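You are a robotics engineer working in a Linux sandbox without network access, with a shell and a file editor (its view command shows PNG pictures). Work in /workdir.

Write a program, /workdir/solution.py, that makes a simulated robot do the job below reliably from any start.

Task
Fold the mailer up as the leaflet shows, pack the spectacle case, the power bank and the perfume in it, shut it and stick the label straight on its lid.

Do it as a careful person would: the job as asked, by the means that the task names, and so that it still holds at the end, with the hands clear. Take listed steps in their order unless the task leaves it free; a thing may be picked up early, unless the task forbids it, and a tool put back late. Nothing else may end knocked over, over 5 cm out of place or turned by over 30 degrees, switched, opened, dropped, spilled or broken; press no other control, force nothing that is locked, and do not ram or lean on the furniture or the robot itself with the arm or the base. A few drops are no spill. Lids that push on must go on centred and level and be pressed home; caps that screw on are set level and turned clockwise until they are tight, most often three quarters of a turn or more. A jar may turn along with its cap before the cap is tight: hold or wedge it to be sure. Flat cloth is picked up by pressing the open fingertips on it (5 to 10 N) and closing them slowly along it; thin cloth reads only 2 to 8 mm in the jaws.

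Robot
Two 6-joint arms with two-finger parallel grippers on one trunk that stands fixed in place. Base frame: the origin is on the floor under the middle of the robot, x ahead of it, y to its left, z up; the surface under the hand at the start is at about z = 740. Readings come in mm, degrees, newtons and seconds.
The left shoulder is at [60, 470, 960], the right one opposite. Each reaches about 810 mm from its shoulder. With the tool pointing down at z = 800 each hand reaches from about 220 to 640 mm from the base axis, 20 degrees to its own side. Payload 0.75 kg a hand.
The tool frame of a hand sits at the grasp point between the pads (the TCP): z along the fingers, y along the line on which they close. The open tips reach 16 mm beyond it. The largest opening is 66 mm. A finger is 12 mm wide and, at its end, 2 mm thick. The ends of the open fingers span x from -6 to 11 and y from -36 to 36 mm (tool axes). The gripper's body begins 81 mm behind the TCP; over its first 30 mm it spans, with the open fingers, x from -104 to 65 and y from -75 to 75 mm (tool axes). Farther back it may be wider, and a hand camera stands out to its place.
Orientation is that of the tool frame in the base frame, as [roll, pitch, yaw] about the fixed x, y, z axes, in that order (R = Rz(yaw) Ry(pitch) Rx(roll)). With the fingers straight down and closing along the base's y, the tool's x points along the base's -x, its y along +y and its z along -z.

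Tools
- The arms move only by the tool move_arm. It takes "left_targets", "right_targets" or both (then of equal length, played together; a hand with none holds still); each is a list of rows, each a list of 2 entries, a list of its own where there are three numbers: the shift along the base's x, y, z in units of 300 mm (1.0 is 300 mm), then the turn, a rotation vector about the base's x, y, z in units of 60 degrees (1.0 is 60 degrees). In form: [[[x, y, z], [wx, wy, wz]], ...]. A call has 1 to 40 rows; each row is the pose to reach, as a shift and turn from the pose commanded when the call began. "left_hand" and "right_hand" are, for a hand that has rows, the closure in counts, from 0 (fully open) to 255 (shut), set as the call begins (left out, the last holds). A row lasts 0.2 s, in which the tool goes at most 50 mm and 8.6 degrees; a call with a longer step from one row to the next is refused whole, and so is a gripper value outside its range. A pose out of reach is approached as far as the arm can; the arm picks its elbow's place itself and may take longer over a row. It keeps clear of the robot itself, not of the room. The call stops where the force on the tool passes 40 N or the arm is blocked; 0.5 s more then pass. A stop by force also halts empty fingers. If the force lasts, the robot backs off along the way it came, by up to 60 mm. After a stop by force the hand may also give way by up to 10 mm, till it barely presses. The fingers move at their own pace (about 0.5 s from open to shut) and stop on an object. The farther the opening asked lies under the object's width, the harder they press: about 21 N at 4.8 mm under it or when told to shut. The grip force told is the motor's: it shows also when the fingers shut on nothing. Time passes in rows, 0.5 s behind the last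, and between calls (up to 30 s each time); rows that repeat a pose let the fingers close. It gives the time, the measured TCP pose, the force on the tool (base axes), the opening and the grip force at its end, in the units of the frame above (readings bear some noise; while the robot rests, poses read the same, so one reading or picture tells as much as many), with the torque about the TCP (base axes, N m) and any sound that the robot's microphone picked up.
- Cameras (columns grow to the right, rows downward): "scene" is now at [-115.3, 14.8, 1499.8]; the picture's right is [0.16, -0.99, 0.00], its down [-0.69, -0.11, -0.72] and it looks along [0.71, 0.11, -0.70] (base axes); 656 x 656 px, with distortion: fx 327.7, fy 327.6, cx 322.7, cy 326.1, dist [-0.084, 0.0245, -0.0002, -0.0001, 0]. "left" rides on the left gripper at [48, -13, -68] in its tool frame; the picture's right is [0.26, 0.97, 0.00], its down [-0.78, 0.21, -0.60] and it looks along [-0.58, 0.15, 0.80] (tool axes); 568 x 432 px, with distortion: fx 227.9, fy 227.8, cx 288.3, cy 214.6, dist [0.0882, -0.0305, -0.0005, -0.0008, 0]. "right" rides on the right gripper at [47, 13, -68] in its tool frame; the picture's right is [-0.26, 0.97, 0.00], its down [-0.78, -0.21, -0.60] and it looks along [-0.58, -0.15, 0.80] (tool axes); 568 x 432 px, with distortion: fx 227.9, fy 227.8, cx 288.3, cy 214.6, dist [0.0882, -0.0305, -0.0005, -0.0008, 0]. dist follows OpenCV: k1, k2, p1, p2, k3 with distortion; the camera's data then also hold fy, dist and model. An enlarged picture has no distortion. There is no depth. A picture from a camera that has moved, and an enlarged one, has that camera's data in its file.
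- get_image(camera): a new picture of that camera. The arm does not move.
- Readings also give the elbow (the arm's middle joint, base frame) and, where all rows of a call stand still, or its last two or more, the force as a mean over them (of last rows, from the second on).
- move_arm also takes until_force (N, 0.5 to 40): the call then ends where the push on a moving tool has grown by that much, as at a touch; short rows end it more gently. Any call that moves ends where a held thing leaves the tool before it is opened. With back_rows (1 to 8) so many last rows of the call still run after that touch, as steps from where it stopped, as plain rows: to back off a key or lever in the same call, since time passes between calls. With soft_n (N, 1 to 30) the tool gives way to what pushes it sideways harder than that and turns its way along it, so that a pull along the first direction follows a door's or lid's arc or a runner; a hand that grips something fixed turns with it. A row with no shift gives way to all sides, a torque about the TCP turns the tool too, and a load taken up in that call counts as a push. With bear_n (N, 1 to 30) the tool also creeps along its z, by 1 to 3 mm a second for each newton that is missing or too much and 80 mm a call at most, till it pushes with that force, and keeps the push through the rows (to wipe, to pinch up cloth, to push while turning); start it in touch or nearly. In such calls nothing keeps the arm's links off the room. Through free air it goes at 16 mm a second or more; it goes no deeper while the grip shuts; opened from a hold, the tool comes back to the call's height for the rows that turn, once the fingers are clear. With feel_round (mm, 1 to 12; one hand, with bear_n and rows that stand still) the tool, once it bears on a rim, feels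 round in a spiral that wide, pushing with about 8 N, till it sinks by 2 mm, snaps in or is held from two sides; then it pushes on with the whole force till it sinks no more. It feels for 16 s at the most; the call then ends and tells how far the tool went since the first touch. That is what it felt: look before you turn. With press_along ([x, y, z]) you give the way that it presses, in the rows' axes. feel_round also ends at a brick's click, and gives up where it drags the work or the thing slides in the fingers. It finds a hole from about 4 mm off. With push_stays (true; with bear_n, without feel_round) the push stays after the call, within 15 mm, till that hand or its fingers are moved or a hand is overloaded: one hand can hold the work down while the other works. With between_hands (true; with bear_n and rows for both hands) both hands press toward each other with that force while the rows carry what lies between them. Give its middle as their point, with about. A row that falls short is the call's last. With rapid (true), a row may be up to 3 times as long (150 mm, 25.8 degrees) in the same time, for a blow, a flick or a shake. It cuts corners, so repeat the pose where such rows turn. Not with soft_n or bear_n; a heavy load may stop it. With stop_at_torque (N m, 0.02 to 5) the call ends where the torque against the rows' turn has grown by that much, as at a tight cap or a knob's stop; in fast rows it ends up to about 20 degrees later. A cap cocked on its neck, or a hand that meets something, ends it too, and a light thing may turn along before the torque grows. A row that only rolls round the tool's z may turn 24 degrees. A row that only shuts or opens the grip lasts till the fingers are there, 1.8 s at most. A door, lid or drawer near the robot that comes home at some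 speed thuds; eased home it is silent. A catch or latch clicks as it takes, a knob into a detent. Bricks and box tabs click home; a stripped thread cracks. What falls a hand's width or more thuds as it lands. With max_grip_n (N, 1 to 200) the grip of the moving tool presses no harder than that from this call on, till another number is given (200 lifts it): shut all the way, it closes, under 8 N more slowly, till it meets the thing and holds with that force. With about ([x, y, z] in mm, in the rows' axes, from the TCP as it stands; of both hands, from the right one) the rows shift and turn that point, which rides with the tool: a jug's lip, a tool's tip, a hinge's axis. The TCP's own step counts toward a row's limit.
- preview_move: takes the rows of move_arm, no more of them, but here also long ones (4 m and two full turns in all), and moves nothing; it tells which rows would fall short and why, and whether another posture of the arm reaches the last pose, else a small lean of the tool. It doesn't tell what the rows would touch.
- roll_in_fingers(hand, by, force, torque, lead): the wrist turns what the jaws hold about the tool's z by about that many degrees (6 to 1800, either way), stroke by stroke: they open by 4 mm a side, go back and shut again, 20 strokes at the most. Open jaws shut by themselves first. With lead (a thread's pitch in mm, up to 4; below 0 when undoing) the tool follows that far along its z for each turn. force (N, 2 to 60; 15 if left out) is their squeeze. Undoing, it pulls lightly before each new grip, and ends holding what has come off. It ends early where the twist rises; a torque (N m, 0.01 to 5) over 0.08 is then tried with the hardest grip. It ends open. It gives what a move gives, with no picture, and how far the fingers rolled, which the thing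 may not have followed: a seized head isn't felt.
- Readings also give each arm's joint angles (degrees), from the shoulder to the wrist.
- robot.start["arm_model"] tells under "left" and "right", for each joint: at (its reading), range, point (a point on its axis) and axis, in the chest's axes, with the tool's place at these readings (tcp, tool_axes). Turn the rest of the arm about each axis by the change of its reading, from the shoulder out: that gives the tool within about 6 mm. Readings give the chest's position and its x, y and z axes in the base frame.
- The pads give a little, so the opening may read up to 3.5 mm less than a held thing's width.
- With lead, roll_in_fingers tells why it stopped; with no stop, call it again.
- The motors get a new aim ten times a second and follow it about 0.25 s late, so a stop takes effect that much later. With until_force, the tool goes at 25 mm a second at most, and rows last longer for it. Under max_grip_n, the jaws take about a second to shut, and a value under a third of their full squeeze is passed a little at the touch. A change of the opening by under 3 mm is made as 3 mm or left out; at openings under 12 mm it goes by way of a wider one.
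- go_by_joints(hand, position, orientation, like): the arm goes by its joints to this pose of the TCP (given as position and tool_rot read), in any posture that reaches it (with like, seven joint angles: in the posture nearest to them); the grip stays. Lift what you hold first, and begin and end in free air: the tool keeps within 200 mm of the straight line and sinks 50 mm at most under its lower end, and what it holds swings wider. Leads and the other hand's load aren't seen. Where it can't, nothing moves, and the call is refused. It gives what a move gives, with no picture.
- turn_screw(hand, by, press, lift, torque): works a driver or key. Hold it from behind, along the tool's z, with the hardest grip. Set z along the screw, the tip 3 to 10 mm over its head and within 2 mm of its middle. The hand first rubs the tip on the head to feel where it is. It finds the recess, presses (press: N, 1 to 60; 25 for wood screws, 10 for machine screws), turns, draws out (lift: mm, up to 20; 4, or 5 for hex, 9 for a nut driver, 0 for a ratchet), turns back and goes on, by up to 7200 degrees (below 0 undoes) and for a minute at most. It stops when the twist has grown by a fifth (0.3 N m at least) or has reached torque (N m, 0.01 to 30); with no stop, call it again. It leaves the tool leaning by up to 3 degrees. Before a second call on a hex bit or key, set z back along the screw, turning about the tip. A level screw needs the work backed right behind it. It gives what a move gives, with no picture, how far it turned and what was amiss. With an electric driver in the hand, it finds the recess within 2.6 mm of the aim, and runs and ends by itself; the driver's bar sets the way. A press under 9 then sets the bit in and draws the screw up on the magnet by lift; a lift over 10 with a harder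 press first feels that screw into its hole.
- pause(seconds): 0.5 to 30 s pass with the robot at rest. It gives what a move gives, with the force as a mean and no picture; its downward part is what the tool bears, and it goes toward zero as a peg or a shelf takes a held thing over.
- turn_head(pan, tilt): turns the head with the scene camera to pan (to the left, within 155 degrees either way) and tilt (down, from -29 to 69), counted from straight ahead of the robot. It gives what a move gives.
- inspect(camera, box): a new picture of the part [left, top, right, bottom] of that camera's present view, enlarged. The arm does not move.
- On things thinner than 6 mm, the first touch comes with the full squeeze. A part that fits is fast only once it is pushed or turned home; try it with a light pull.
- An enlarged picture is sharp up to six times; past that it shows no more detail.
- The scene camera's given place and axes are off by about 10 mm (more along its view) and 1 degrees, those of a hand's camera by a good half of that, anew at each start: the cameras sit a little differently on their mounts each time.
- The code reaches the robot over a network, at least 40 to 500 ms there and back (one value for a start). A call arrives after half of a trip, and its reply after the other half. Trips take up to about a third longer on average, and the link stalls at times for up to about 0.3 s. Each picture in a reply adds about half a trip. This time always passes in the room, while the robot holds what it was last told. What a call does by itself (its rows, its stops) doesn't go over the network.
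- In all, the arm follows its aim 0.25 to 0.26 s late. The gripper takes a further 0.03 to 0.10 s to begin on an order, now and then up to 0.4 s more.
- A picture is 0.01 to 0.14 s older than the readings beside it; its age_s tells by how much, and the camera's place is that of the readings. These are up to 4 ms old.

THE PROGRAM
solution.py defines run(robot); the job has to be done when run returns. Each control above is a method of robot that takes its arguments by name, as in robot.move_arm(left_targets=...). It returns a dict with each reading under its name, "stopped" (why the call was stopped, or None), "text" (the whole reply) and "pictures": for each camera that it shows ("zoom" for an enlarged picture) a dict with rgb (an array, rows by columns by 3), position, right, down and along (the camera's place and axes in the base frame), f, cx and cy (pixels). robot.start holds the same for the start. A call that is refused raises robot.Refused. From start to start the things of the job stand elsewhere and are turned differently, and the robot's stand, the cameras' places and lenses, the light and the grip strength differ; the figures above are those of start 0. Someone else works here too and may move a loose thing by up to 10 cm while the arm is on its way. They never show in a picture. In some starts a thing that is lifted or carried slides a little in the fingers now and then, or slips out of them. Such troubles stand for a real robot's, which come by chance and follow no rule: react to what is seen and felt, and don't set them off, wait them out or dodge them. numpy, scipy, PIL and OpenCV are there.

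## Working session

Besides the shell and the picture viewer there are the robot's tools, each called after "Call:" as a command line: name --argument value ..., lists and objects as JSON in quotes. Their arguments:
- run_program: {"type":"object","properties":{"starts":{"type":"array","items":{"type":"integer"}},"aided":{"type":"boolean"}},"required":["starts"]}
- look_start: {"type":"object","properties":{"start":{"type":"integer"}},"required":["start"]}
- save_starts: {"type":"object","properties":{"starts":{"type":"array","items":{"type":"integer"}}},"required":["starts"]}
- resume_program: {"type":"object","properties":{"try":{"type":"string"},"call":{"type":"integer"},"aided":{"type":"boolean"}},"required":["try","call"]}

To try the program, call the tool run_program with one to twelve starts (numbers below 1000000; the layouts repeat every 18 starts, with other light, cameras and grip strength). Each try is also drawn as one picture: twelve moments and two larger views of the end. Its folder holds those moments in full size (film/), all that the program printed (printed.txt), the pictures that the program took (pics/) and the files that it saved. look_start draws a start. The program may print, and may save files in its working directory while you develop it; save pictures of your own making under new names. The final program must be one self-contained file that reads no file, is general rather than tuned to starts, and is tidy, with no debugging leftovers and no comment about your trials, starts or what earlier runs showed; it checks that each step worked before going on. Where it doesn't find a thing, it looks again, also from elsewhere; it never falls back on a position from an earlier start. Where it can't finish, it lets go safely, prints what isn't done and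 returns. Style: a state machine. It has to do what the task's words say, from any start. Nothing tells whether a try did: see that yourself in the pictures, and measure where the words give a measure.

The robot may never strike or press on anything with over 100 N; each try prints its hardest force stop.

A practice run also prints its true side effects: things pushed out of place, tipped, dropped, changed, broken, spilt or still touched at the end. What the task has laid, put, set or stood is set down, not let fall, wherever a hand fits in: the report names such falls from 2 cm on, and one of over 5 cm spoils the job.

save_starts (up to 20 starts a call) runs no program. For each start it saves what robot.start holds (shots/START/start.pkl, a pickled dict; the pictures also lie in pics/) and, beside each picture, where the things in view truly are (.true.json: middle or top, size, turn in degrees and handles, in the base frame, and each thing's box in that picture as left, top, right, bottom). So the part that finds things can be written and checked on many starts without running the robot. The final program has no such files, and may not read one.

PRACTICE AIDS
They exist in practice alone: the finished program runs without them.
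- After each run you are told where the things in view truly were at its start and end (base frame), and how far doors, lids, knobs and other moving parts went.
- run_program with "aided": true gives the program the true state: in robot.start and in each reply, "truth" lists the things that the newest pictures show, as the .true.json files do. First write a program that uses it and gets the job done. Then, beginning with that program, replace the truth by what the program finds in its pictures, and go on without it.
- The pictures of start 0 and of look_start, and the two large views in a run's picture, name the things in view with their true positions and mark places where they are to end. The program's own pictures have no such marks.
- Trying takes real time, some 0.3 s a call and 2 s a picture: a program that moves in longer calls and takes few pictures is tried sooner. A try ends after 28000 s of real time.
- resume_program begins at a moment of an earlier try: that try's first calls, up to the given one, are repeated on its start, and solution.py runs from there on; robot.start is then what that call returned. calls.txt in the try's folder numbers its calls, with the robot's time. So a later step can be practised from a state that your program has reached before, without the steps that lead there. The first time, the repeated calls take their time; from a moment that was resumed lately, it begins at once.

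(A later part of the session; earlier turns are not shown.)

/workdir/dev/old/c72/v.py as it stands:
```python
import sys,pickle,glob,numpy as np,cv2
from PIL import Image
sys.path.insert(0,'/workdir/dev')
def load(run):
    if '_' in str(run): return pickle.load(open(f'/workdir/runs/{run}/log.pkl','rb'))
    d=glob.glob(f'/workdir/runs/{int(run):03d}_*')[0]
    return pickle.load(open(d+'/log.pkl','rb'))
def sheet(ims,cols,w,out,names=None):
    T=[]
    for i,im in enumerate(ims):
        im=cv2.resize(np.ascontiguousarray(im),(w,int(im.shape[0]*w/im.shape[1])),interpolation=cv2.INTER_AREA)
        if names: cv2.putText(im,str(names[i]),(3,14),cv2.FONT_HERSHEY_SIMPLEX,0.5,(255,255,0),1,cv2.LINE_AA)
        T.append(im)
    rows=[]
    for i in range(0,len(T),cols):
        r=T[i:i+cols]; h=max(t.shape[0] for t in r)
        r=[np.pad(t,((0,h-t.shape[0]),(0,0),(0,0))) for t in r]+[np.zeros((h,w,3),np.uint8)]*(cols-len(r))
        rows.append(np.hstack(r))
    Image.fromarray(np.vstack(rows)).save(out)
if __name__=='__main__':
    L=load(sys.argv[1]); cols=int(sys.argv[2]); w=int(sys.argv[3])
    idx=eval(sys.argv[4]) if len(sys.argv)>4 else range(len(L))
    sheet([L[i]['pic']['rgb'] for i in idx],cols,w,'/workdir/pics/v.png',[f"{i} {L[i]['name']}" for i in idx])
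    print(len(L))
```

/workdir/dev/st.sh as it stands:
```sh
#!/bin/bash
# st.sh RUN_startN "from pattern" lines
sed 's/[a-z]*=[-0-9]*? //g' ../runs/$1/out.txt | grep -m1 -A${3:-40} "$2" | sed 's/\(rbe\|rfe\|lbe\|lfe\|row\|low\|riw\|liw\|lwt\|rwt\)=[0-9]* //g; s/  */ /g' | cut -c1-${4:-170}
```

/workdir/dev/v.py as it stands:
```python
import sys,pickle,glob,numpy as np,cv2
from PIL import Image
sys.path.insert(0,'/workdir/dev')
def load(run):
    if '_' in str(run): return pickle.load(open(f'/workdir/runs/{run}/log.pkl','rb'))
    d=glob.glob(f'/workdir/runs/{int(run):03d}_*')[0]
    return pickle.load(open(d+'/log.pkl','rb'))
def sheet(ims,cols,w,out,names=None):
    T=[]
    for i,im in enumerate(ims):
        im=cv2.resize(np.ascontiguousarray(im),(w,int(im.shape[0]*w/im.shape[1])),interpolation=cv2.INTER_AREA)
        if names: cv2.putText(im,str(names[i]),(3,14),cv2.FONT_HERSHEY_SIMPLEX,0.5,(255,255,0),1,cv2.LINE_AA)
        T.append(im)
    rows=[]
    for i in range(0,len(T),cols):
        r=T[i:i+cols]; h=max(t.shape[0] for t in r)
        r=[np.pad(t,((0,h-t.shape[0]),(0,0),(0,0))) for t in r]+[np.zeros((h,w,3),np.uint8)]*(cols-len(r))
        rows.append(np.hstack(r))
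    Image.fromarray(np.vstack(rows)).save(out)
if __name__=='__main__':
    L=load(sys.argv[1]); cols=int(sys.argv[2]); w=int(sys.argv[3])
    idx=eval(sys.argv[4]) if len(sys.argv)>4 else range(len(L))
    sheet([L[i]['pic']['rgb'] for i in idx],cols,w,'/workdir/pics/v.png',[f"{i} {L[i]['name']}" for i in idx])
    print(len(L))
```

```bash
cd /workdir/dev && sed -n '55,400p' fold.py
```

```text
def lid(y=0.0):
    return Crease((60, y, RIM), UP, 173, up=(-1, 0, 0))


EAR_SEATED = 92.0               # the back wall's angle when its ears stand on the base
RIM = 64.4                      # the height of the mailer's walls
INNER = FINGER * [1, -1, 1]     # the tip of the other finger
PAD = vec(0, 0, 6)


class Folder(Setup):
    """Folds the blank up."""

    def __init__(self, robot):
        super().__init__(robot)
        self.left, self.right = self.hands = [Hand(self, name) for name in HANDS]
        self.holding = dict.fromkeys(HANDS)     # the part of the mailer that each hand has hold of

    def drag(self, goal):
        """Slides the mailer to a place with a hand on each side flap."""
        rig, start = self.rig, self.box
        R, spot = leaning(-60, 12), vec(40 if self.angles["back"] < 10 else 24, 140, CARD + 2)

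        def both(point, force=0.0, **options):
            rig.move({hand.name: [hand.pose(point, R)] for hand in self.hands},
                     push=dict.fromkeys(HANDS, -force * UP), **options)

        rig.move({hand.name: rig.by_joints(hand.name, hand.pose(spot + vec(0, 30, 90), R)) for hand in self.hands},
                 grip=dict.fromkeys(HANDS, SHUT))
        both(spot + UP * 6)
        both(spot, 6, step=4)
        by = vec(*(goal.origin - start.origin)[:2], goal.angle - start.angle)
        paths = {name: [] for name in HANDS}
        for share in np.linspace(0.25, 1, 4):
            self.box = start.changed(by * [share, min(1, 2 * share), share])
            for hand in self.hands:
                paths[hand.name].append(hand.pose(spot, R))
        rig.move(paths, step=10, push={name: -7 * UP + 5 * unit(paths[name][-1][0] - self.arms[name].aim[0])
                                       for name in HANDS})
        both(spot, 4)
        say('   dragged', *[hand.where() for hand in self.hands])
        rig.move({hand.name: [hand.pose(hand.where() + vec(-4, 0, 10), R)] for hand in self.hands}, step=6)
        both(spot + vec(-5, 50, 100))

    def clear(self, *hands):
        """Takes hands out of the scene camera's way."""
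        def aside(s):
            return pose_at(vec(self.box.origin[0] - 20, s * 300, 900), leaning(-90 * s, 20, -90 * s))

        self.rig.move({hand.name: self.rig.by_joints(hand.name, aside(SIDE[hand.name])) for hand in hands or self.hands})

    def pry(self, hand, crease, radius, pinch, height, slant=0.0, side=1):
        """Raises a flat panel to a height by pressing a fingertip against its edge, whose normal is turned by slant."""
        normal, finger = Rz(slant) @ crease.out, FINGER * [1, side, 1]

        def stop(t, out=1.0, up=0.0):
            point = crease.point(t, radius) + crease.turn(t) @ normal * out
            return point + UP * (level - CARD / 2 + up), Rz(slant) @ crease.fork(15 - 0.2 * t, side)

        def outside():
            point = hand.where(finger) + UP * (CARD / 2 - level)
            t = crease.polar(point)[0]
            return (point - crease.point(t, radius)) @ crease.turn(t) @ normal

        level = 0.5
        log = []  # dev
        hand.travel(stop(0, 7, 70), stop(0, 7, 8), offset=finger, grip=OPEN)
        hand.settle(finger)
        hand.go(stop(0, 7), offset=finger, push=-4 * UP, step=4)
        level, edge = hand.where(finger)[2], outside()
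        log.append((level, edge))  # dev
        for force in (4, 7, 10, 13):
            hand.go(stop(0, 0), offset=finger, push=-force * normal - (3 + force / 6) * UP, step=3, braced=0.75)
            edge, before = outside(), edge
            log.append((hand.where(finger)[2], edge))  # dev
            if force > 4 and edge < 3.5 and before - edge < 0.8:
                break
        level, reached = min(level, hand.where(finger)[2]), 0.0
        for lift in (0, 2, 5, 10, *range(14, height + 30, 4)):
            t = np.degrees(np.arcsin(min(lift, reached + 10) / radius))
            lifting = (crease.force(t, radius) + UP * (1.5 + 0.5 * max(0, lift - reached - 10))) * min(1, lift / 6)
            hand.go(stop(t, edge), offset=finger, step=9, braced=0.85, push=lifting - crease.turn(t) @ normal * pinch)
            log.append((hand.where(finger)[2], outside()))  # dev
            if outside() < edge - 10:
                break
            reached = hand.where(finger)[2] - level
            if reached > height:
                break
        say('   pry', ' '.join(f'{z:.1f}/{o:.1f}' for z, o in log))
        self.mark('pried', hand, finger)
        hand.go(stop(t, 3), stop(t * 0.6, 14), offset=finger, step=12, braced=0.7)

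    def sweep(self, hand, crease, start, end, radius, tool, inward, run_up):
        """Slips a fingertip under a panel that has been pried up, or behind one that stands beyond the starting angle,
        and folds the panel on. The fingertip's radius and the tool's axes go by the angle."""
        finger, level = INNER, 0.0

        def stop(t, out=0.0, up=0.0):
            point = crease.point(t, radius(t) + out, min(3, t / 5))
            return (*point[:2], max(point[2], level) + up), tool(t)

        if start:
            hand.travel(stop(start, 0, 70), stop(start), offset=finger, grip=OPEN)
        else:
            hand.travel(stop(0, run_up, 20), stop(0, run_up, 6), offset=finger, grip=OPEN)
            hand.go(stop(0, run_up, -1), offset=finger, push=-4 * UP, step=4)
            level = hand.where(finger)[2] + 2.4
            hand.go(stop(0, run_up), offset=finger)
            hand.settle(finger)
            say('   level', level - 2.4, hand.where(finger))
            level += 0.8
            hand.go(stop(0), offset=finger, step=8, push=UP)
        self.mark('under', hand, finger)
        hand.go(*map(stop, arc(start, end)), offset=finger, step=radius(end) / 7, rest=1, braced=0.7,
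                push=[crease.force(t, radius(t), np.interp(t, (25, 50), (inward, 0))) for t in arc(start, end)])
        self.mark('swept', hand, finger)
        return stop

    # The back wall

    def lift_lid(self):
        self.right.hold(100, 55, leaning(-70, 40, 165), force=20)
        self.pry(self.left, Crease((122, 110, CARD / 2), (1, 0, 0), 173), 100.6, 10, 40, 20, side=-1)
        self.right.let_go(40)
        self.mark('lid', self.left, INNER)

    def raise_back_wall(self):
        hand, crease = self.left, back(102)
        turn, pitch, lean = curve({15: 20, 50: 0}), curve({35: 40, 110: 10}), curve({5: 8, 45: 37})
        self.right.hold(-30, -5, leaning(-82, 40, 165), force=16)
        stop = self.sweep(hand, crease, 0, 120, curve({0: 146, 32: 133, 75: 103}),
                          lambda t: Rz(turn(t)) @ Ry(pitch(t)) @ leaning(-90, lean(t), 180), 0, 24)
        hand.go(*map(stop, arc(120, 40, 14)[1:]), offset=INNER, step=30, braced=0.7)
        self.rig.shift(hand.name, self.box.way(15, 70, 5))
        self.right.let_go()

    # The front wall

    def wall_grip(self):
        """The stop at which a hand pinches the upright front wall."""
        return front(43).point(90, 22), leaning(-90, 24, 180)

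    def hold_base(self):
        if self.holding["right"] != "base":
            self.right.hold(40, 50, leaning(-96, 31, -135), force=20)
            self.holding["right"] = "base"

    def lift_front_wall(self):
        self.hold_base()
        self.pry(self.left, front(-25), 62.5, 12, 35, side=-1)

    def raise_front_wall(self):
        hand, crease = self.left, front(22)
        R = crease.turn(-20) @ leaning(-90, 15)
        self.hold_base()
        stop = self.sweep(hand, crease, 25 if self.angles["front"] > 50 else 0, 140,
                          curve({0: 57, 30: 52, 64: 48, 140: 48, 170: 52}), lambda t: R, 4, 12)
        for t, force in ((152, 12), (160, 17), (163, 20), (165, 23), (166, 26)):
            hand.go(stop(t), offset=INNER, step=5, push=-force * UP, rest=1)
            self.mark('pressed', hand, INNER)
            if np.linalg.norm(hand.arm.force) > 27:
                break
        hand.go(*map(stop, arc(160, 75, 16)), offset=INNER, step=14, braced=0.7)
        hand.rise(130)
        self.right.let_go(130)
        self.holding["right"] = None

    def take_front_wall(self, hand):
        """Pinches the front wall and presses it down; if the other hand had it, that one lets go."""
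        point, R = self.wall_grip()
        if self.holding[hand.name] != "front":
            hand.travel((point - R[:, 2] * 70, R), (point, R), grip=30)
            hand.settle()
            self.rig.grip(hand.name, SHUT)
            self.holding[hand.name] = "front"
        hand.go((point, R), push=-14 * UP)
        for other in self.hands:
            if other is not hand and self.holding[other.name] == "front":
                self.leave_front_wall(other)

    def leave_front_wall(self, hand):
        point, R = self.wall_grip()
        hand.go((point, R))
        hand.go((point, R), grip=48, rest=2)
        hand.go((point + vec(0, 10, 60), R), (point + vec(0, 40, 130), R))
        self.holding[hand.name] = None

    # The ears

    def fold_front_ear(self, hand, gap):
        """Leads the ear round with the inner finger and squeezes it against the wall."""
        crease, R = Crease((-59, 95, 30), (0, 1, 0), 57, up=(1, 0, 0)), leaning(-90, 24)
        start = crease.point(-65, 42)
        hand.travel((start + UP * 70, R), (start, R), offset=FINGER, grip=OPEN)
        hand.go(*[(crease.point(t, 37), R) for t in arc(-60, 140, 16)], offset=FINGER, step=12)
        self.mark('led', hand, FINGER)
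        hand.go(((-55, 64, 30), R), grip=gap, rest=2 if gap > 12 else 5, step=8)
        self.mark('squeezed', hand)
        hand.go(*[(crease.point(t, 37), R) for t in arc(140, 60, 20)], (crease.point(60, 37) + UP * 70, R), offset=FINGER,
                grip=OPEN, step=16)
        hand.go(((-20, 180, 120), R))

    def fold_back_ear(self, hand, rest):
        """Sweeps the ear up and over with the outer finger, following the wall as it gives."""
        wall, radius = curve({0: rest, 40: rest + 5, 90: rest, 170: rest - 8}), curve({0: 47, 40: 42, 90: 36, 170: 38})

        def crease(t):
            return Crease(back(95).point(wall(t), 26), (0, 1, 0), 57, up=back(0).turn(wall(t)) @ UP)

        def stop(t, by=(0, 0, 0)):
            return crease(t).point(t, radius(t), 4) + by, Ry(-14) @ flank(0).fork(curve({0: 25, 90: 10, 170: 18})(t))

        low = 6 - stop(0)[0][2]
        hand.travel(stop(0, (0, 20, 80)), stop(0, (0, 15, low)), offset=FINGER, grip=OPEN)
        hand.settle(FINGER)
        hand.go(stop(0, (0, 0, low)), offset=FINGER, step=10)
        self.mark('under', hand, FINGER)
        hand.go(*map(stop, arc(0, 162, 12)), offset=FINGER, step=7, rest=1,
                push=[crease(t).force(t, 40) for t in arc(0, 162, 12)])
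        self.mark('over', hand, FINGER)
        hand.go(*map(stop, arc(162, 70, 20)), stop(70, (0, 10, 70)), offset=FINGER, step=16)
        hand.go(stop(70, (-20, 100, 70)), offset=FINGER)

    # The side walls

    def carry(self, hand, stop, goal, force=14.0):
        """Slides the mailer to a place by the hand that pinches it."""
        hand.go(stop, push=-2 * UP)
        self.box = goal
        hand.go(stop, step=18, turn=5, push=-2 * UP)
        hand.go(stop, push=-force * UP)

    def raise_side(self, hand, holder, held, tilted, pitch, meanwhile=lambda: None):
        """While the holder tilts the mailer, gets the outer finger under the side flap; then curls the flap up and over,
        and pins the mailer down by it for a while."""
        def stop(y, z, lean=34):
            return (-10, y, z), Ry(-np.interp(y, (120, 200), (pitch, 0))) @ flank(0).fork(lean)

        holder.go(tilted, step=12)
        hand.travel(stop(243, 70, 28), stop(240, 4), offset=FINGER, grip=OPEN)
        hand.settle(FINGER)
        hand.go(stop(222, 4), stop(214, 11), offset=FINGER, step=7)
        self.mark('under', hand, FINGER)
        holder.go(held, step=10, turn=4)
        holder.go(held, push=-14 * UP)
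        self.mark('down', hand, FINGER)
        way = [(200, 36), (182, 64), (152, 90), (118, 102), (85, 99), (66, 86), (58, 66)]
        push = [(0, -1.5, 1), (0, -1.5, 1), (0, -1.5, 0), (0, -2, 0), (0, -2, -1), (0, -1.5, -2), (0, 0, -3)]
        hand.go(*[stop(*point) for point in way], offset=FINGER, step=11, push=push, braced=0.7)
        self.mark('curled', hand, FINGER)
        meanwhile()
        hand.go(*[stop(*point) for point in way[-2:1:-1]], stop(165, 150), offset=FINGER, step=22)

    def ear_grip(self, wall, turn=0.0):
        """The stop at which a hand pinches a back ear that is turned outward by so many degrees."""
        return (back(98 + 0.63 * turn).point(wall, 18, -36),
                Rz(-turn) @ Ry(-np.interp(wall, (30, 92), (-18, 32))) @ flank(0).fork(0, -1))

    def take_back_ear(self, hand):
        if self.holding[hand.name] != "ear":
            point, R = self.ear_grip(self.angles["back"])
            hand.travel((point - R[:, 2] * 90, R), (point, R), offset=PAD, grip=30)
            hand.settle(PAD)
            self.rig.grip(hand.name, SHUT)
            self.holding[hand.name] = "ear"
            self.mark('took ear', hand, PAD)

    def draw_back_wall(self, hand, end, turn=0.0):
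        """Draws the back wall to an angle by its ear."""
        start, self.angles["back"] = self.angles["back"], end
        forward, down = curve({0: 1, 15: 2, 50: 0}), curve({35: 3, 55: 8, 84: 9, 92: 16})
        hand.go(*[self.ear_grip(t, turn) for t in arc(start, end)], offset=PAD, step=6, rest=1,
                push=[(-forward(t - start), 0, -down(t)) for t in arc(start, end)])
        self.mark('drawn', hand, PAD)

    def seat_back_ear(self, hand):
        """Draws the back wall up till its ear stands on the base. On the way the front ear has to slip between the
        fingers; where it blocks them, they go back and aim beside it."""
        for turn in (0, 10, 16, 5, -5):
            if turn:
                self.draw_back_wall(hand, 58, turn)
            self.draw_back_wall(hand, EAR_SEATED, turn)
            if hand.where(PAD)[2] < self.ear_grip(EAR_SEATED)[0][2] + 3.5:
                return
        raise Trouble("the back wall does not come up")

    def ease_back_wall(self, hand):
        """Sets the seated back wall just short of upright: any farther, the inner wall catches on it."""
        (p, R), hinge, turn = hand.arm.pose(), self.box.at(back(0).origin), rot(self.box.way(0, 5, 0))
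        self.rig.go(hand.name, (hinge + turn @ (p - hinge), turn @ R), turn=2, rest=1, push=-8 * UP)
        self.angles["back"] = EAR_SEATED - 5
        self.mark('eased', hand, PAD)

    def leave_back_ear(self, hand):
        point, R = self.ear_grip(self.angles["back"])
        self.rig.go(hand.name, hand.arm.aim, grip=24, rest=2)
        hand.go((point - R[:, 2] * 70, R), (point - R[:, 2] * 90 + vec(0, 50, 30), R), offset=PAD)
        self.holding[hand.name] = None

    def straighten_lid(self, hand):
        """Bends the lid back from the upright wall: while it leans forward, its wings trap the side flaps. The finger
        pushes high up and as near to the ear that is held as it reaches, since the mailer swings round that ear."""
        def stop(t, y):
            return lid(y).point(t, 153, -CARD / 2), leaning(-45, 35)

        near = max((-25, 0, 25, 50), key=lambda y: min(hand.arm.room(*hand.pose(*stop(-19, y))), 10))
        hand.travel(stop(28, 165), stop(24, near), grip=SHUT)
        hand.go(*[stop(t, near) for t in arc(14, -19)], step=16, rest=1, push=(0.6, 0, 0), braced=0.7)
        self.mark('lid back', hand)
        hand.go(stop(0, near), stop(20, near), step=25, braced=0.7)
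        hand.go(stop(28, 165))
        self.angles["lid"] = -4.0

    def roll_grip(self, lean=0):
        return (-6, 94.5, 25), Ry(-21) @ flank(0).fork(lean)

    def roll_side(self, hand):
        """Rolls the inner wall over with the far finger while the near one backs the outer wall, and squeezes."""
        def stop(y, z, lean):
            return (-8.5, y, z), Ry(-22) @ flank(0).fork(lean)

        hand.travel(stop(172, 150, 36), stop(170, 92, 36), offset=INNER, grip=OPEN)
        hand.go(stop(135, 97, 38), stop(112, 101, 40), offset=INNER, step=11, push=(0, -1.5, 0), braced=0.7)
        self.mark('r112', hand, INNER)
        self.expect({"back": (80, 97)}, "lid", f"{hand.name} outer")
        for y, z, push in ((80, 97, (0, -2, -1)), (62, 84, (0, -1.5, -2)), (84, 72, (0, -1, -4)), (62, 80, (0, -1.5, -2))):
            hand.go(stop(y, z, 42), offset=INNER, step=11, push=push, braced=0.7)
            self.mark(f'r{z}', hand, INNER)
        for near, far in (((100, 43), (54, 64)), ((100, 35), (58, 45)), ((100, 28), (69, 30)), ((100, 22), (82, 21))):
            across = vec(*near) - far
            hand.go(stop(*(vec(*near) + far) / 2, np.degrees(np.arctan2(-across[1], across[0]))),
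                    grip=np.linalg.norm(across), step=10, push=-3 * UP, braced=0.7)
            self.mark('roll', hand)
        hand.go(self.roll_grip(), grip=SHUT, rest=3)
        self.mark('squeezed', hand)

    def take_roll(self, hand):
        if self.holding[hand.name] != "roll":
            point, R = self.roll_grip()
            hand.travel((point - R[:, 2] * 80 + vec(0, 50, 10), R), (point - R[:, 2] * 65, R), (point, R), grip=36)
            hand.settle()
            self.rig.grip(hand.name, SHUT)
            hand.go((point, R), push=-8 * UP)
            self.holding[hand.name] = "roll"
```

```bash
cd /workdir/dev && for s in 110 111 114; do sed 's/[a-z]*=[-0-9]*? //g' ../runs/104_start$s/out.txt | grep -m1 -A13 "## .* raise the front wall" | sed 's/  */ /g' | cut -c1-175; done; grep -h "see.*front=.*left front ear" ../runs/0[89]*/out.txt ../runs/10*/out.txt | sed 's/.*front=/front=/' | cut -d' ' -f1 | tr '\n' ' '; sed -n '400,470p' fold.py
```

```text
## 6 raise the front wall 306.8 bw=39 fw=21 lid=9
 level 3.4 [-126.6 20.8 6.7]
 under l [-115.1 20.1 10.4] F [-2.1 2.5 0.7] g 65.6
 swept 37 l [-25.5 23.8 35.4] F [-8.6 7.3 8.5] g 66.0 bw=39 fw=138 lfe=-6 rfe=-6 [408. 14. 0.] t 0
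 pressed l [-20.6 23.5 28.9] F [-8.7 12.4 22.8] g 65.3
 see 38 [411.2 6.2 -0.9] [ 3.2 -6.8 -0.4] 0.009 back=38/39? left front ear=-19/-19 right front ear=-18/-19 front=81/81? tilt 0
## checkpoint 7 232 335.1
## 7 fold the right front ear 335.1 lfe=-19 rfe=-19
 led r [-31.7 70.9 30.1] F [-2. 3.8 0.3] g 66.0
 squeezed 39 r [-54.1 67.3 29.9] F [-5.8 5.2 1.5] g 15.2 bw=38 fw=90 lfe=-19 rfe=157 [409. 12. -2.] t 0
 see 40 [411.5 4.6 -2. ] [ 2.5 -7.4 -0.4] 0.009 back=37/38 right front ear=95/87 tilt 0
## checkpoint 8 246 361.9
## 8 fold the right back ear 361.9 bw=38 fw=90 lfe=-19 rfe=87
 under r [ 82.1 145.6 6.3] F [-4.2 4.6 0. ] g 66.0
## 6 raise the front wall 329.7 bw=40 fw=16 lid=7
 level 3.6 [-128.4 22.1 4.6]
 under l [-115.6 21.1 8.8] F [-2. 3.2 0.5] g 65.5
 swept 39 l [-25. 20.2 36.4] F [-7.2 3.8 7.5] g 66.0 bw=41 fw=137 lfe=-5 rfe=-5 [421. 14. -5.] t 0
 pressed l [-20.6 19.7 30.5] F [-6.4 6.4 19.9] g 64.9
 pressed l [-16.7 19.8 23.3] F [-1.9 1.7 20.5] g 64.3
 pressed l [-15.8 20. 21. ] F [-4.9 4.2 24.7] g 64.3
 pressed l [-15.6 19.9 20.6] F [-3.5 2.4 30.3] g 64.3
 see 40 [420.2 12.1 -5.2] [ 0.2 -0.9 -0.2] 0.008 back=41/41? left front ear=-40/-41 right front ear=-40/-41? front=92/92? tilt 0
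## checkpoint 7 239 363.5
## 7 fold the right front ear 363.5 lfe=-41 rfe=-41?
 led r [-30.8 69.9 29.4] F [-1.7 2.8 0.9] g 65.6
 squeezed 41 r [-55.7 64.3 29.9] F [-1.9 2.8 2.1] g 14.5 bw=40 fw=90 lfe=-41 rfe=157 [418. 14. -5.] t 0
 see 42 [417.2 13.4 -5.3] [-0.8 -0.6 -0. ] 0.010 back=40/40 right front ear=91/87 tilt 0
## 6 raise the front wall 379.8 bw=41 fw=20 lid=8
 level -0.0 [-128.3 22.7 1.4]
 under l [-117.9 20.3 2.6] F [-1.9 4. 1.5] g 65.8
 swept 37 l [-26.2 23.9 32.3] F [-8.1 4.7 8.1] g 66.0 bw=41 fw=138 lbe=-1 lfe=-6 rfe=-6 [414. 11. -3.] t 0
 pressed l [-22. 23.4 26.3] F [-5.8 6.3 19.7] g 65.3
 pressed l [-17.4 23.7 17.9] F [-3.3 4. 20.8] g 64.9
 pressed l [-17.1 23.7 16.7] F [-4.7 4.8 25.1] g 65.1
 pressed l [-17. 23.6 16.2] F [-7.6 8.9 31.2] g 64.9
 see 38 [412.1 13.9 -2.9] [-1.9 2.9 -0. ] 0.001 back=39/41? left front ear=-42/-42 right front ear=-41/-42 front=94/94? tilt 0
## checkpoint 7 243 418.2
## 7 fold the right front ear 418.2 lbe=-1 lfe=-42 rfe=-42
 led r [-33.1 69.7 30.1] F [-1. 2.7 0.7] g 66.0
 squeezed 39 r [-54.3 65.1 29.8] F [-2.3 3.3 1. ] g 15.0 bw=40 fw=90 lfe=-42 rfe=160 [414. 10. -3.] t 0
 see 40 [411.7 12.9 -3.3] [-2.3 2.9 0.1] 0.001 back=39/40 right front ear=94/89 tilt 0

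    def leave_roll(self, hand):
        point, R = self.roll_grip()
        hand.go((point, R))
        hand.go((point, R), grip=30, rest=1)
        hand.go((point - R[:, 2] * 65, R), (point - R[:, 2] * 80 + vec(0, 50, 10), R))
        self.holding[hand.name] = None

    def latch(self, hand, heard):
        """Rocks the pinched roll till its tabs click. Leaning out lifts them over the base; where they hang too high
        already, the jaws lean out loosely and take a new grip. Leaning in then sinks the tabs into their slots."""
        for lean in (9, 12, 12):
            if hand.arm.gap < 9.2:
                hand.go(self.roll_grip(), grip=20, rest=1)
                hand.go(self.roll_grip(lean), turn=3)
            for angle, down in ((lean, 0), (0, 4), (-9, 12), (0, 8)):
                hand.go(self.roll_grip(angle), grip=SHUT, rest=2, turn=3, push=-down * UP)
                self.mark(f'lean{angle}', hand)
                if self.rig.clicks >= heard + 2:
                    hand.go(self.roll_grip(), turn=3, push=-8 * UP)
                    self.holding[hand.name] = "roll"
                    return
        raise Trouble(f"the {hand.name} wall's tabs do not click")
```

```bash
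cd /workdir/dev; grep -h "see.*right front ear=.* front=" ../runs/0[89]*/out.txt ../runs/10*/out.txt | sed 's/.* front=/front=/' | cut -d' ' -f1 | sed 's/front=//; s/?//' | tr '\n' ' '; echo; ./st.sh 104_start116 "## .. peel the label" 50 190; cat label.py
```

```text
92/92 90/90 92/92 94/93 92/92 92/92 95/95 92/92 93/93 89/89 92/91 92/91 91/91 90/90 91/91 83/84 92/92 92/92 92/91 93/93 92/93 92/92 89/89 91/92 93/94 91/91 90/90 81/82 81/81 92/92 91/90 92/92 94/94 91/91 90/90 92/92 91/91 92/92 91/91 94/93 
## 23 peel the label 912.0 llw=94 lid=91 tf=88
 label None 0.9 [ 404. -382. 815.3] 4
 plan -1 15 [0. 1. 0.] [-0. -0. -1.] [-26.7 42. 112.8 59.6 90.5 111.6]
 fit 0.4 [ 7.7 -25.2 20.1] -0.8
 round tip [ 390.1 -446.6 836.7] F [-1.6 0.5 1.7] g 22.8 lab [ 397. -391. 815.] -86.0 0
 bent tip [ 391.6 -447.2 839.7] F [ 2.3 -2.4 -2.2] g 11.7 lab [ 397. -391. 815.] -86.0 0
 pinched tip [ 391.3 -447.7 832.1] F [-2.8 1.3 1.5] g 0.0 lab [ 397. -391. 815.] -86.0 0
 peel tip [ 390.5 -446.3 845.7] F [ 2. -1.5 -3.5] g 0.0 lab [ 397. -391. 815.] -86.0 0
 peel tip [ 389.9 -444.4 853.9] F [ 2.4 -2.1 -2.8] g 0.0 lab [ 397. -391. 815.] -86.0 0
 peel tip [ 390.2 -439.8 862.1] F [ 2.6 -2.2 -2. ] g 0.0 lab [ 397. -391. 815.] -86.0 0
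 peel tip [ 389.2 -437.4 871.1] F [ 3.4 -2.1 -4.1] g 0.0 lab [ 397. -391. 815.] -86.0 0
 peeled tip [ 390. -436.3 951.7] F [ 0.4 -0.7 -3.2] g 0.0 lab [ 397. -391. 815.] -86.0 0
## checkpoint 24 642 941.9
## 24 lay the label 941.9 llw=94 tf=88?
 hang [ 7.9 6.3 0. 33.4 0. 0. ] 0.2
TROUBLE lay the label: the label is not in the hand
 trouble tip [ 271.9 441.3 1029.2] F [ 0.6 0.2 -0.4] g 66.0 lab [ 397. -391. 815.] -86.0 0
## checkpoint 25 653 957.1
## 25 peel the label 957.1 bw=91 fw=89 lid=91 rlw=91 tf=88
 label None 0.9 [ 404. -382. 815.3] 4
 plan -1 15 [0. 1. 0.] [-0. -0. -1.] [-26.7 42. 112.8 59.7 90.5 111.6]
 fit 0.4 [ 7. -24.9 18.9] -0.7
 round tip [ 387.4 -445.4 835. ] F [-1.9 1.3 1.4] g 22.8 lab [ 397. -391. 815.] -86.0 0
 bent tip [ 388. -446.8 839.7] F [ 1.3 -0.3 -3.4] g 11.7 lab [ 397. -391. 815.] -86.0 0
 pinched tip [ 388.8 -449.1 832.8] F [-3.2 0.2 2.8] g 0.0 lab [ 397. -391. 815.] -86.0 0
 peel tip [ 388.7 -448. 845.6] F [ 2.5 -1.2 -2.9] g 0.0 lab [ 397. -391. 815.] -86.0 0
 peel tip [ 389.9 -443.4 853.7] F [ 2.2 -1.7 -3.3] g 0.0 lab [ 397. -391. 815.] -86.0 0
 peel tip [ 389.1 -440.2 860.1] F [ 2.5 -0.9 -3.6] g 0.0 lab [ 397. -391. 815.] -86.0 0
 peel tip [ 389.3 -437.8 871.9] F [ 3. -1.4 -3.3] g 0.0 lab [ 397. -391. 815.] -86.0 0
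 peeled tip [ 386.6 -436.7 952.9] F [-0.5 0.6 -2.3] g 0.0 lab [ 397. -391. 815.] -86.0 0
## checkpoint 26 684 992.8
## 26 lay the label 992.8 llw=94 tf=88?
 hang [13.1 0.1 -0.2 32.9 0. 0. ] 0.2
TROUBLE lay the label: the label is not in the hand
 trouble tip [ 270.1 440. 1028.2] F [ 0.6 -0.6 0. ] g 66.0 lab [ 397. -391. 815.] -86.0 0
 set tip [ 269.7 439.8 1029.3] F [-0.7 0.3 -0.9] g 66.0 lab [ 397. -391. 815.] -86.0 0
END lay the label fw=89 llw=94 lid=91 tf=88
real 1845 robot 1024.0 calls 702


# ---------------------------------------------------------------- the label

FEEDER_TOP = TABLE + 75.3
LID_TOP = RIM + CARD / 2
STRIP = 100 / 3                 # the label bends across its length, at about each third
LABEL_EDGES = edges_of([[(-33, 0), (-33, 50), (33, 50), (33, 0)]], 0, 3)
LABEL_SPOT = vec(0, -15, LID_TOP)
LAYING_TURN = 2.4               # degrees by which a label that lies flat is turned from how it looked while it hung
RAILING = -680                  # how far to the right a hand may go


def paper_steps(view, point):
    """A search for the steps from white paper near a point, with its print wiped out, to anything less blue."""
    size = int(3 * view.focal[0] / np.linalg.norm(point - view.pose[0])) * 2 + 1
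    blue = np.sqrt(cv2.morphologyEx(view.smooth[..., 2], cv2.MORPH_CLOSE, np.ones((size, size), np.uint8)) / 255)
    free = open_view(view)

    def seek(_, u, n, reach):
        found, height = steps_across(blue, u, n, reach, free)
        return found, height > 0.025

    return seek


def find_label(view):
    """How well a label on its dark feeder agrees with the picture at best (up to 1), and its rough place there."""
    step, half = 3.0, 54
    grid = level_grid((20, -760), (880, 60), FEEDER_TOP, step)
    light = np.clip(view.sample(balanced(view).mean(-1), grid), 0.45, 0.75)
    pale = np.where(view.sample(open_view(view).astype(np.float32), grid) > 0.5, (light - 0.6) / 0.15, 0).astype(np.float32)
    best = 0.0, None
    for angle in range(-180, 180, 4):
        x, y, _ = np.moveaxis(level_grid((-half * step,) * 2, (half * step + 1,) * 2, 0, step) @ Rz(angle), -1, 0)
        label, top = (np.abs(x) < 33) & (np.abs(y) < 50), (np.abs(x - 57) < 51) & (np.abs(y) < 59)
        round_it = (np.abs(x - 90) < 50) & (np.abs(y) < 85) & ~top
        parts = ((label, 0.35), (top & (x > 34), -0.3), (top & ~label & (x < 34), -0.15), (round_it, 0.2))
        pattern = sum(part * weight / part.sum() for part, weight in parts)
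        score = cv2.matchTemplate(pale, pattern.astype(np.float32), cv2.TM_CCORR)
        row, column = np.unravel_index(np.argmax(score), score.shape)
        if score[row, column] > best[0]:
            best = score[row, column], Place(*grid[row + half, column + half, :2], angle, FEEDER_TOP)
    return best


class LabelGrip:
    """A pinch of one end of the label. The fingers lie in that end's plane, slanted from the label's short way."""

    def __init__(self, end, slant, side):
        self.end, self.hinge = end, Crease((-22, end * STRIP / 2, 0), (0, end, 0), 0)
        self.tip = self.hinge.point(0, 21.5)
        self.R = axes(Rz(-end * slant)[:, 0], UP * side)

    def pose(self, place, bend, by=(0, 0, 0)):
        """The hand's pose for a label that lies at a place with the pinched end bent up, shifted in the label's axes."""
        return pose_at(place.at(self.hinge.carry(bend, self.tip) + by), place.R @ self.hinge.turn(bend) @ self.R)

    def hanging(self, pose, values):
        """The label's edges in a hand at this pose, by its slip (x, y, turn), its twist and the droop of its free thirds."""
        edges = LABEL_EDGES
        for y, droop in ((-STRIP / 2, 3 + values[5]), (STRIP / 2, 10 + values[4])):
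            hinge = Crease((0, self.end * y, 0), (0, -self.end, 0), 0)
            edges = np.where(self.end * LABEL_EDGES[:1, :, 1:2] < y, hinge.carry(-droop, edges), edges)
        local = Place(*values[:3], 0).at((edges - self.tip) @ Ry(values[3]).T)
        return pose[0] + (TIP + local @ self.R) @ pose[1].T

    def slipped(self, values):
        """Takes note of how the label has slipped between the fingers."""
        back = Rz(-values[2])
        self.tip, self.R = self.tip - back @ vec(values[0], values[1], 0), back @ self.R


class Labeller(Shutter):
    """Peels the label off its feeder with the right hand and sticks it on the lid."""

    def __init__(self, robot):
        super().__init__(robot)
        self.pinch = None

    def seek_label(self):
        for view in self.views("right", vec(400, -350, FEEDER_TOP), 270):
            score, place = find_label(view)
            say('   label', view.hand, round(score, 2), place and place.origin, place and place.angle)
            if score > 0.65:
                return fit_place(view, place, LABEL_EDGES, (8, 5, 3), paper_steps(view, place.origin))[0]
        raise Trouble("the label is not in sight")

    def label_goal(self, grip):
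        return Place(*self.box.at(LABEL_SPOT)[:2], self.box.angle + 90 * (1 + grip.end), TABLE + LID_TOP)

    def plan_peel(self, place):
        """The best pinch of the label, and the angle to which it bends the label's end."""
        arm, best = self.arms["right"], (-np.inf, None)
        for end, slant, side, bend in product((-1, 1), (90, 70, 110, 50), (1, -1), (15, 22, 30, 40, 50)):
            grip = LabelGrip(end, slant, side)
            p, R = grip.pose(place, bend)
            low = p - R[:, 2] * 15 - UP * 10 * np.sin(np.radians(bend)), R
            poses = [low, (p, R), (p + UP * 100, R)]
            poses += [grip.pose(self.label_goal(grip), 30, by) for by in (0 * UP, vec(0, end * 60, 100))]
            room = min(arm.room(*pose) for pose in poses)
            score = min(room, 22) - 0.4 * bend - 0.1 * abs(slant - 90) - 20 * (end > 0) + (R[:, 0] @ place.R[:, 0] > 0)
            if room > 5 and min(map(off_platform, poses)) > 5 and (low[0] + HAND_CORNERS @ R.T)[:, 1].min() > RAILING:
                best = max(best, (score, (grip, bend)), key=lambda pair: pair[0])
        if best[1] is None:
            raise Trouble("no pinch reaches the label")
        return best[1]

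    def peel_label(self, place):
        """Closes in on the label by the hand's camera, pinches one end and peels it off toward the other."""
        rig, (grip, bend) = self.rig, self.plan_peel(place)
        say('   plan', grip.end, bend, grip.R[:, 2], grip.R[:, 1], self.arms['right'].readings_for(*grip.pose(place, bend)))
        p, R = grip.pose(place, bend)
        above = p - R[:, 2] * 25 + UP * 55 + R[:, 0] * (20 if R[:, 0] @ place.R[:, 0] > 0 else -25)
        rig.go("right", *rig.over("right", (above, R), FEEDER_TOP + 110), (above, R), grip=OPEN)
        before = place  # dev
        view = rig.look("right")
        place, share = fit_place(view, place, LABEL_EDGES, (16, 10, 5, 3), paper_steps(view, place.origin),
                                 vec(20, 20, 8, 5))
        say('   fit', round(share, 2), place.origin - before.origin, place.angle - before.angle)
        if share < 0.4:
            raise Trouble("the label is not where it was")
        normal, along, gap = grip.hinge.turn(bend) @ UP, grip.hinge.turn(bend) @ grip.R[:, 2], 16 + 0.45 * bend

        def under(angle, opening, below=0.0, back=0.0):
            """The pose in which the lower finger carries the label's edge at this angle."""
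            edge = grip.hinge.point(angle, STRIP) - grip.hinge.point(bend, STRIP)
            return grip.pose(place, bend, edge + normal * (opening / 2 - below) - along * back)

        start = under(0, gap, 6, 28)
        rig.go("right", (start[0] + UP * 45, start[1]), start, grip=gap)
        rig.settle("right")
        rig.go("right", under(0, gap, 6), step=8)
        rig.settle("right")
        self.mark('round', self.right)
        rig.go("right", *[under(angle, 12) for angle in arc(0, bend - 10, 10)], step=5, grip=12)
        self.mark('bent', self.right)
        rig.go("right", under(bend - 10, -3), grip=SHUT, rest=3)
        self.mark('pinched', self.right)
        for inward, up in ((1, 6), (4, 14), (7, 22), (10, 32)):
            rig.go("right", grip.pose(place, bend, (0, -grip.end * inward, up)), step=4)
            self.mark('peel', self.right)
            if np.linalg.norm(self.right.arm.force) > 17:
                raise Trouble("the label does not come off")
        self.pinch, self.taken["right"] = grip, grip.pose(place, bend)
        rig.shift("right", UP * 80, step=20)
        self.mark('peeled', self.right)

    def aim_label(self):
        """Holds the label over its place and measures how it sits in the fingers. Gives the droops of its free thirds."""
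        rig, grip, goal = self.rig, self.pinch, self.label_goal(self.pinch)
        for _ in range(3):
            pose = grip.pose(goal, 30, (0, -grip.end * 15, 68))
            rig.go("right", *rig.over("right", pose, self.right.arm.aim[0][2]), pose, step=25, rest=3)
            view, held = rig.look("scene", goal.at(0, 0, 40), 130), self.right.arm.pose()
            values, _, agree = fit_outline(view, lambda v: view.project(grip.hanging(held, v)), vec(1, 1, 1.5, 2, 2, 1),
                                           (24, 14, 8, 4, 3), paper_steps(view, held[0]))
            say('   hang', values, round(agree.mean(), 2))
            require(agree.mean() > 0.4 and abs(values[2]) < 18 and abs(values[3]) < 20, "the label is not in the hand")
            grip.slipped(values)
            if abs(values[2]) < 1.5:
                return 10 + values[4], 3 + values[5]
        raise Trouble("the label does not hold still in the fingers")

    def lay_label(self, droops):
        """Sets the label's far end on the lid and lays the rest down; the left hand holds it while the right lets go."""
        rig, grip = self.rig, self.pinch
        goal = self.label_goal(grip).changed((0, 0, -LAYING_TURN))
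        slopes = np.radians(30 + np.cumsum(droops))

        def laid(share, up=0.0):
            short, height = STRIP * (1 - np.cos(share * slopes)).sum(), STRIP * np.sin(share * slopes).sum()
            return grip.pose(goal, 30, (0, -grip.end * short, height + up))

        rig.go("right", laid(1, 8), step=10)
        rig.settle("right")
        self.mark('hover', self.right)
        for share in (1, 0.7, 0.4, 0.2, 0.04):
            rig.go("right", laid(share), step=5)
            self.mark(f'lay{share}', self.right)
        R = leaning(-90, 25, 180)
        for y in (18, -10):
            self.left.hold(0, y, R, z=LID_TOP + 1, force=8)
            self.mark('held', self.left)
            if y > 0:
                self.left.let_go(LID_TOP + 30)
        p, S = grip.pose(goal, 30, grip.hinge.turn(30) @ UP * 4)
        rig.go("right", (p, S), grip=14, rest=2)
        del self.taken["right"]
        self.mark('open', self.right)
        for out in (6, 14, 40):
            rig.go("right", (p + goal.way(0, grip.end * out, 0), S), step=5)
            self.mark('out', self.right)
        rig.go("right", (p + goal.way(0, grip.end * 60, 100), S))
        self.left.let_go(LID_TOP + 30)
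        self.park("right")
        self.mark('laid', self.left)

    def press_label(self):
        """Dabs the label on, from the end that sticks already to the other."""
        R = leaning(-90, 25, 180)
        for y, x in product((40, 20, 0, -20, -40), (0, -24, 24)):
            point = LABEL_SPOT + vec(x, y, 0)
            self.left.go((point + UP * 12, R), (point + UP * 4, R), (point, R), (point, R), (point, R), (point + UP * 8, R),
                         push=np.outer((0, 0, -2, -9, -9, 0), UP), step=12)
        self.left.let_go(LID_TOP + 90)
        self.mark('pressed', self.left)

    def check_label(self):
        """Checks by sight that the label lies straight at its place on the shut lid."""
        self.covers["label"] = LABEL_SPOT + CORNERS * [90, 125, 0]
        view, goal = self.see().view, self.label_goal(self.pinch)
        place, share = fit_place(view, goal, LABEL_EDGES, (24, 12, 7), paper_steps(view, goal.origin))
        say('   label at', self.box.local(place.origin), place.angle - goal.angle, round(share, 2))
        require(share > 0.5 and place.near(goal, 20, 5), "the label does not lie straight on the lid")
```

```bash
cd /workdir/dev && python3 - <<'E'
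from v import load
L=load('104_start116')
for i,l in enumerate(L):
    if 'label' in str(l['name']) or i>len(L)-32: print(i,l['name'],l['cam'],end=' | ')
E
grep -h "   fit \|   plan" ../runs/10[24]_*/out.txt ../runs/092_*/out.txt | cut -c1-60 | paste - - | cut -c1-140
```

```text
98 steer(64, 110) scene | 99 steer(68, 107) scene | 100 steer(71, 104) scene | 101 steer(73, 101) scene | 102 shut the lid left | 103 see shut the lid scene | 104 peel the label scene | 105 peel the label right | 106 round scene | 107 bent scene | 108 pinched scene | 109 peel scene | 110 peel scene | 111 peel scene | 112 peel scene | 113 peeled scene | 114 lay the label scene | 115 trouble scene | 116 peel the label scene | 117 peel the label right | 118 round scene | 119 bent scene | 120 pinched scene | 121 peel scene | 122 peel scene | 123 peel scene | 124 peel scene | 125 peeled scene | 126 lay the label scene | 127 trouble scene | 128 set scene |    fit 130 [-3.   3.7  0. ] -0.1	   fit 40 [0.1 0.3 0. ] 0.2
   fit 130 [-1.2  3.1  0. ] 1.3	   fit 40 [0.2 0.3 0. ] 0.2
   fit 130 [1.  3.3 0. ] -2.7	   fit 40 [0.5 0.2 0. ] -0.1
   fit 130 [-0.5  4.5  0. ] -0.1	   fit 40 [-0.  -0.1  0. ] 0.4
   fit 130 [-1.9  5.3  0. ] 1.4	   fit 40 [ 0.4 -0.3  0. ] -0.0
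   fit 130 [1.2 4.4 0. ] 0.1	   fit 40 [-3.4  0.   0. ] 0.9
   fit 130 [-2.   4.6  0. ] -1.9	   fit 40 [-48.6  40.    0. ] 0.3
   fit 130 [-15.4  14.1   0. ] 0.0	   fit 40 [ 0.2 -0.5  0. ] -0.1
   fit 130 [-2.4  6.9  0. ] 0.1	   fit 40 [ 0.7 -0.7  0. ] 0.3
   fit 130 [-2.3  4.7  0. ] -1.2	   fit 40 [0.2 2.3 0. ] 7.1
   fit 40 [ 0.2 -0.1  0. ] -0.2	   fit 130 [-2.1  4.6  0. ] -1.0
   fit 40 [-0.2  2.3  0. ] 6.7	   fit 40 [0.3 0.1 0. ] 0.1
   fit 130 [-2.3  5.8  0. ] 1.3	   fit 40 [-0.  -0.3  0. ] 0.3
   plan -1 15 [0. 1. 0.] [-0. -0. -1.] [-23.   41.3 114.1  5	   fit 0.7 [-1.   0.1  2.2] -0.1
   fit 130 [-0.1  3.3  0. ] -2.1	   fit 40 [-0.  -1.1  0. ] 0.0
   fit 130 [-0.6  3.   0. ] -0.6	   fit 40 [ 0.1 -0.2  0. ] 0.3
   fit 130 [1.  1.3 0. ] -0.4	   fit 40 [-4.8  3.5  0. ] 1.7
   fit 130 [-1.1  3.1  0. ] 0.4	   fit 40 [-0.6  0.3  0. ] 0.3
   fit 130 [-2.7  2.8  0. ] 0.7	   fit 40 [0.4 0.2 0. ] 0.5
   fit 130 [-2.9 -1.1  0. ] 1.8	   fit 40 [ 1.7 -2.4  0. ] -0.6
   plan -1 15 [0.3 0.9 0. ] [-0. -0. -1.] [-17.3  43.1 109.8	   fit 0.7 [-0.3 -2.8  0.7] -0.1
   fit 130 [-1.4  0.3  0. ] 0.1	   fit 40 [0.8 0.5 0. ] 0.2
   fit 130 [0.2 1.2 0. ] -1.6	   fit 40 [-0.3 -0.2  0. ] 0.6
   fit 130 [-1.3  2.4  0. ] 2.2	   fit 40 [0.5 0.4 0. ] 0.0
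   plan -1 22 [0.6 0.8 0. ] [0. 0. 1.] [ -7.3  50.3  87.9  8	   fit 0.7 [ 1.3 -4.3  5.5] -0.2
   fit 130 [0.7 2.9 0. ] -0.2	   fit 40 [-0.6 -0.2  0. ] 0.0
   fit 130 [-1.4  3.5  0. ] 1.5	   fit 40 [ 21.4 -40.    0. ] -0.8
   fit 130 [  8.4 -16.1   0. ] -0.4	   fit 40 [-0.3  0.3  0. ] -0.2
   fit 130 [-2.2  2.7  0. ] 0.2	   fit 40 [ 0.  -0.4  0. ] 0.0
   plan 1 50 [ 0. -1.  0.] [0. 0. 1.] [ 51.7  29.  102.5  -1	   fit 0.8 [-0.2 -4.9  4.6] -0.2
   fit 130 [-0.4  3.6  0. ] 1.2	   fit 40 [ 0.1 -0.1  0. ] 0.2
   fit 130 [-2.1  2.   0. ] -1.4	   fit 40 [ 0.1 -0.1  0. ] -0.0
   fit 130 [-0.6  6.   0. ] 2.6	   fit 40 [0.6 0.2 0. ] -0.1
   plan -1 15 [0. 1. 0.] [-0. -0. -1.] [-26.7  42.  112.8  5	   fit 0.4 [  7.7 -25.2  20.1] -0.8
   plan -1 15 [0. 1. 0.] [-0. -0. -1.] [-26.7  42.  112.8  5	   fit 0.4 [  7.  -24.9  18.9] -0.7
   fit 130 [3.3 3.2 0. ] 0.7	   fit 40 [-0.5  0.4  0. ] 0.3
   fit 130 [0.3 2.8 0. ] 0.9	   fit 40 [-0.1  0.1  0. ] -0.1
   fit 130 [1.4 3.6 0. ] -0.0	   fit 40 [0.5 0.1 0. ] -0.1
   fit 130 [-0.1 -0.8  0. ] 1.8	   fit 40 [-1.   0.3  0. ] -0.2
   fit 130 [-2.7 -0.6  0. ] 0.7	   fit 40 [1.  0.1 0. ] 0.2
   fit 130 [-1.9 -0.3  0. ] -1.6	   fit 40 [0.8 0.3 0. ] -0.1
   fit 130 [-3.2  7.5  0. ] 0.1	   fit 40 [ 0.6 -0.4  0. ] 0.2
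   fit 130 [-0.6  3.9  0. ] -0.1	   fit 40 [ 0.3 -0.4  0. ] 0.2
   fit 130 [-2.3 -1.7  0. ] 0.1	   fit 40 [-0.4 -0.4  0. ] -0.0
   plan -1 30 [0. 1. 0.] [-0. -0. -1.] [-28.   28.9 123.1  5	   fit 0.8 [ 0.5 -2.6  3. ] 0.2
   fit 130 [-0.9  7.   0. ] -3.0	   fit 40 [-0.3  0.2  0. ] 0.3
   fit 130 [-1.2  5.6  0. ] 0.5	   fit 40 [ 0.4 -0.2  0. ] 0.1
   fit 130 [-0.7 11.6  0. ] 0.4	   fit 40 [-0.5 -4.7  0. ] 1.6
   plan -1 15 [0. 1. 0.] [-0. -0. -1.] [-19.9  35.6 138.4  7	   fit 0.7 [-1.  -0.3  1.8] 0.2
   fit 130 [-1.2  0.9  0. ] -1.8	   fit 40 [0.2 0.5 0. ] 0.0
   fit 130 [-0.9  0.7  0. ] 0.1	   fit 40 [ 0.1 -0.3  0. ] 0.0
   fit 130 [-0.9  2.5  0. ] -2.0	   fit 40 [0.2 0.4 0. ] 0.0
   plan -1 22 [0. 1. 0.] [-0. -0. -1.] [-17.8  49.5  85.1  5	   fit 0.8 [-1.2 -2.1  2.3] -0.5
   fit 130 [0.2 3.1 0. ] -2.5	   fit 40 [0.5 0.1 0. ] 0.0
   fit 130 [-1.   2.7  0. ] -0.7	   fit 40 [ 0.1 -0.5  0. ] -0.1
   fit 130 [0.2 0.4 0. ] -3.1	   fit 40 [ 0.3 -0.7  0. ] -0.0
   plan -1 15 [-0.3  0.9  0. ] [0. 0. 1.] [ -9.6  36.9 134.2	   fit 0.8 [ 2.3 -1.   6.9] 0.1
   fit 130 [-2.5  1.8  0. ] 0.5	   fit 40 [0.3 0.2 0. ] -0.0
   fit 130 [-2.2  2.8  0. ] 1.3	   fit 40 [0.9 0.4 0. ] -0.3
   fit 130 [-2.   0.5  0. ] 1.7	   fit 40 [ 1.7 -2.2  0. ] -0.5
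   plan -1 15 [0.3 0.9 0. ] [-0. -0. -1.] [-17.3  43.1 109.6	   fit 0.5 [-1.5 -1.5 -0.7] -0.3
   fit 130 [-2.7  1.2  0. ] -0.6	   fit 40 [ 15.3 -11.    0. ] -0.5
   fit 40 [ 58.1 -41.8   0. ] -1.1	   fit 130 [-1.7  0.7  0. ] -0.4
   fit 40 [0.5 0.  0. ] 0.1	   fit 130 [-0.2  0.5  0. ] -1.1
   fit 40 [-0.5 -0.1  0. ] 0.2	   fit 130 [-2.6  2.9  0. ] 2.1
   fit 40 [ 0.3 -0.1  0. ] -0.3	   plan -1 15 [0.6 0.8 0. ] [-0. -0. -1.] [ -7.9  54.1  85. 
   fit 0.7 [-0.7 -2.3  1.9] -0.1	   fit 130 [-1.6  2.6  0. ] -0.9
   fit 40 [-0.9 -0.1  0. ] -0.5	   fit 130 [-0.7  2.8  0. ] 1.5
   fit 40 [-0.1  0.1  0. ] 0.2	   fit 130 [-2.8  2.   0. ] 0.3
   fit 40 [-0.  -0.2  0. ] 0.1	   fit 130 [0.5 0.3 0. ] 1.5
   fit 40 [-0.4  0.2  0. ] 0.3	   fit 130 [0.7 1.6 0. ] 0.9
   fit 40 [-0.4  0.   0. ] -0.1	   fit 130 [1.4 3.2 0. ] -0.1
   fit 40 [-0.2  0.   0. ] -0.0	   fit 130 [1.4 2.9 0. ] -0.2
   fit 40 [-0.2  0.6  0. ] 0.1	   plan -1 15 [0. 1. 0.] [-0. -0. -1.] [-16.7  33.9 145.6 10
   fit 0.8 [ 1.2 -3.1  0.6] 0.3	   fit 130 [-0.9  0.3  0. ] 1.7
   fit 40 [-0.7  0.4  0. ] 0.2	   fit 130 [-3.3  1.5  0. ] 0.9
   fit 40 [2.3 0.6 0. ] -0.3	   fit 130 [-0.   2.2  0. ] 0.2
   fit 40 [1.1 0.9 0. ] -0.1	   plan -1 15 [0. 1. 0.] [-0. -0. -1.] [-20.9  37.8 123.5  5
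   fit 0.6 [-1.1 -4.7 -0.9] -0.3	   fit 130 [-3.6  5.5  0. ] -0.3
   fit 40 [-0.4  0.2  0. ] 0.1	   fit 130 [-0.9  4.9  0. ] 0.2
   fit 40 [ 0.3 -0.2  0. ] 0.5	   fit 130 [-2.2 11.5  0. ] 2.0
   fit 40 [0.3 0.8 0. ] -0.0	   fit 130 [-0.4  0.8  0. ] -1.9
   fit 40 [0.2 0.2 0. ] 0.0	   fit 130 [-0.2  0.6  0. ] 1.5
   fit 40 [-0.1  0.4  0. ] -1.2	   fit 130 [0.4 2.2 0. ] 2.4
   fit 40 [0.3 0.3 0. ] 0.0	   plan -1 15 [0.3 0.9 0. ] [-0. -0. -1.] [-21.9  46.  101.7
   fit 0.6 [-1.2 -3.6 -0. ] -0.6	   fit 130 [-0.9  2.1  0. ] -0.6
   fit 40 [-0.3  0.4  0. ] -0.1	   fit 130 [-0.9 -0.2  0. ] -1.0
   fit 40 [-0.  -0.1  0. ] 0.3	   fit 130 [0.6 1.5 0. ] 2.1
   fit 40 [0.3 0.4 0. ] 0.1	   plan -1 15 [0. 1. 0.] [-0. -0. -1.] [ -9.2  37.2 125.5  9
   fit 0.7 [-0.1 -1.2  2.3] 0.1	
```

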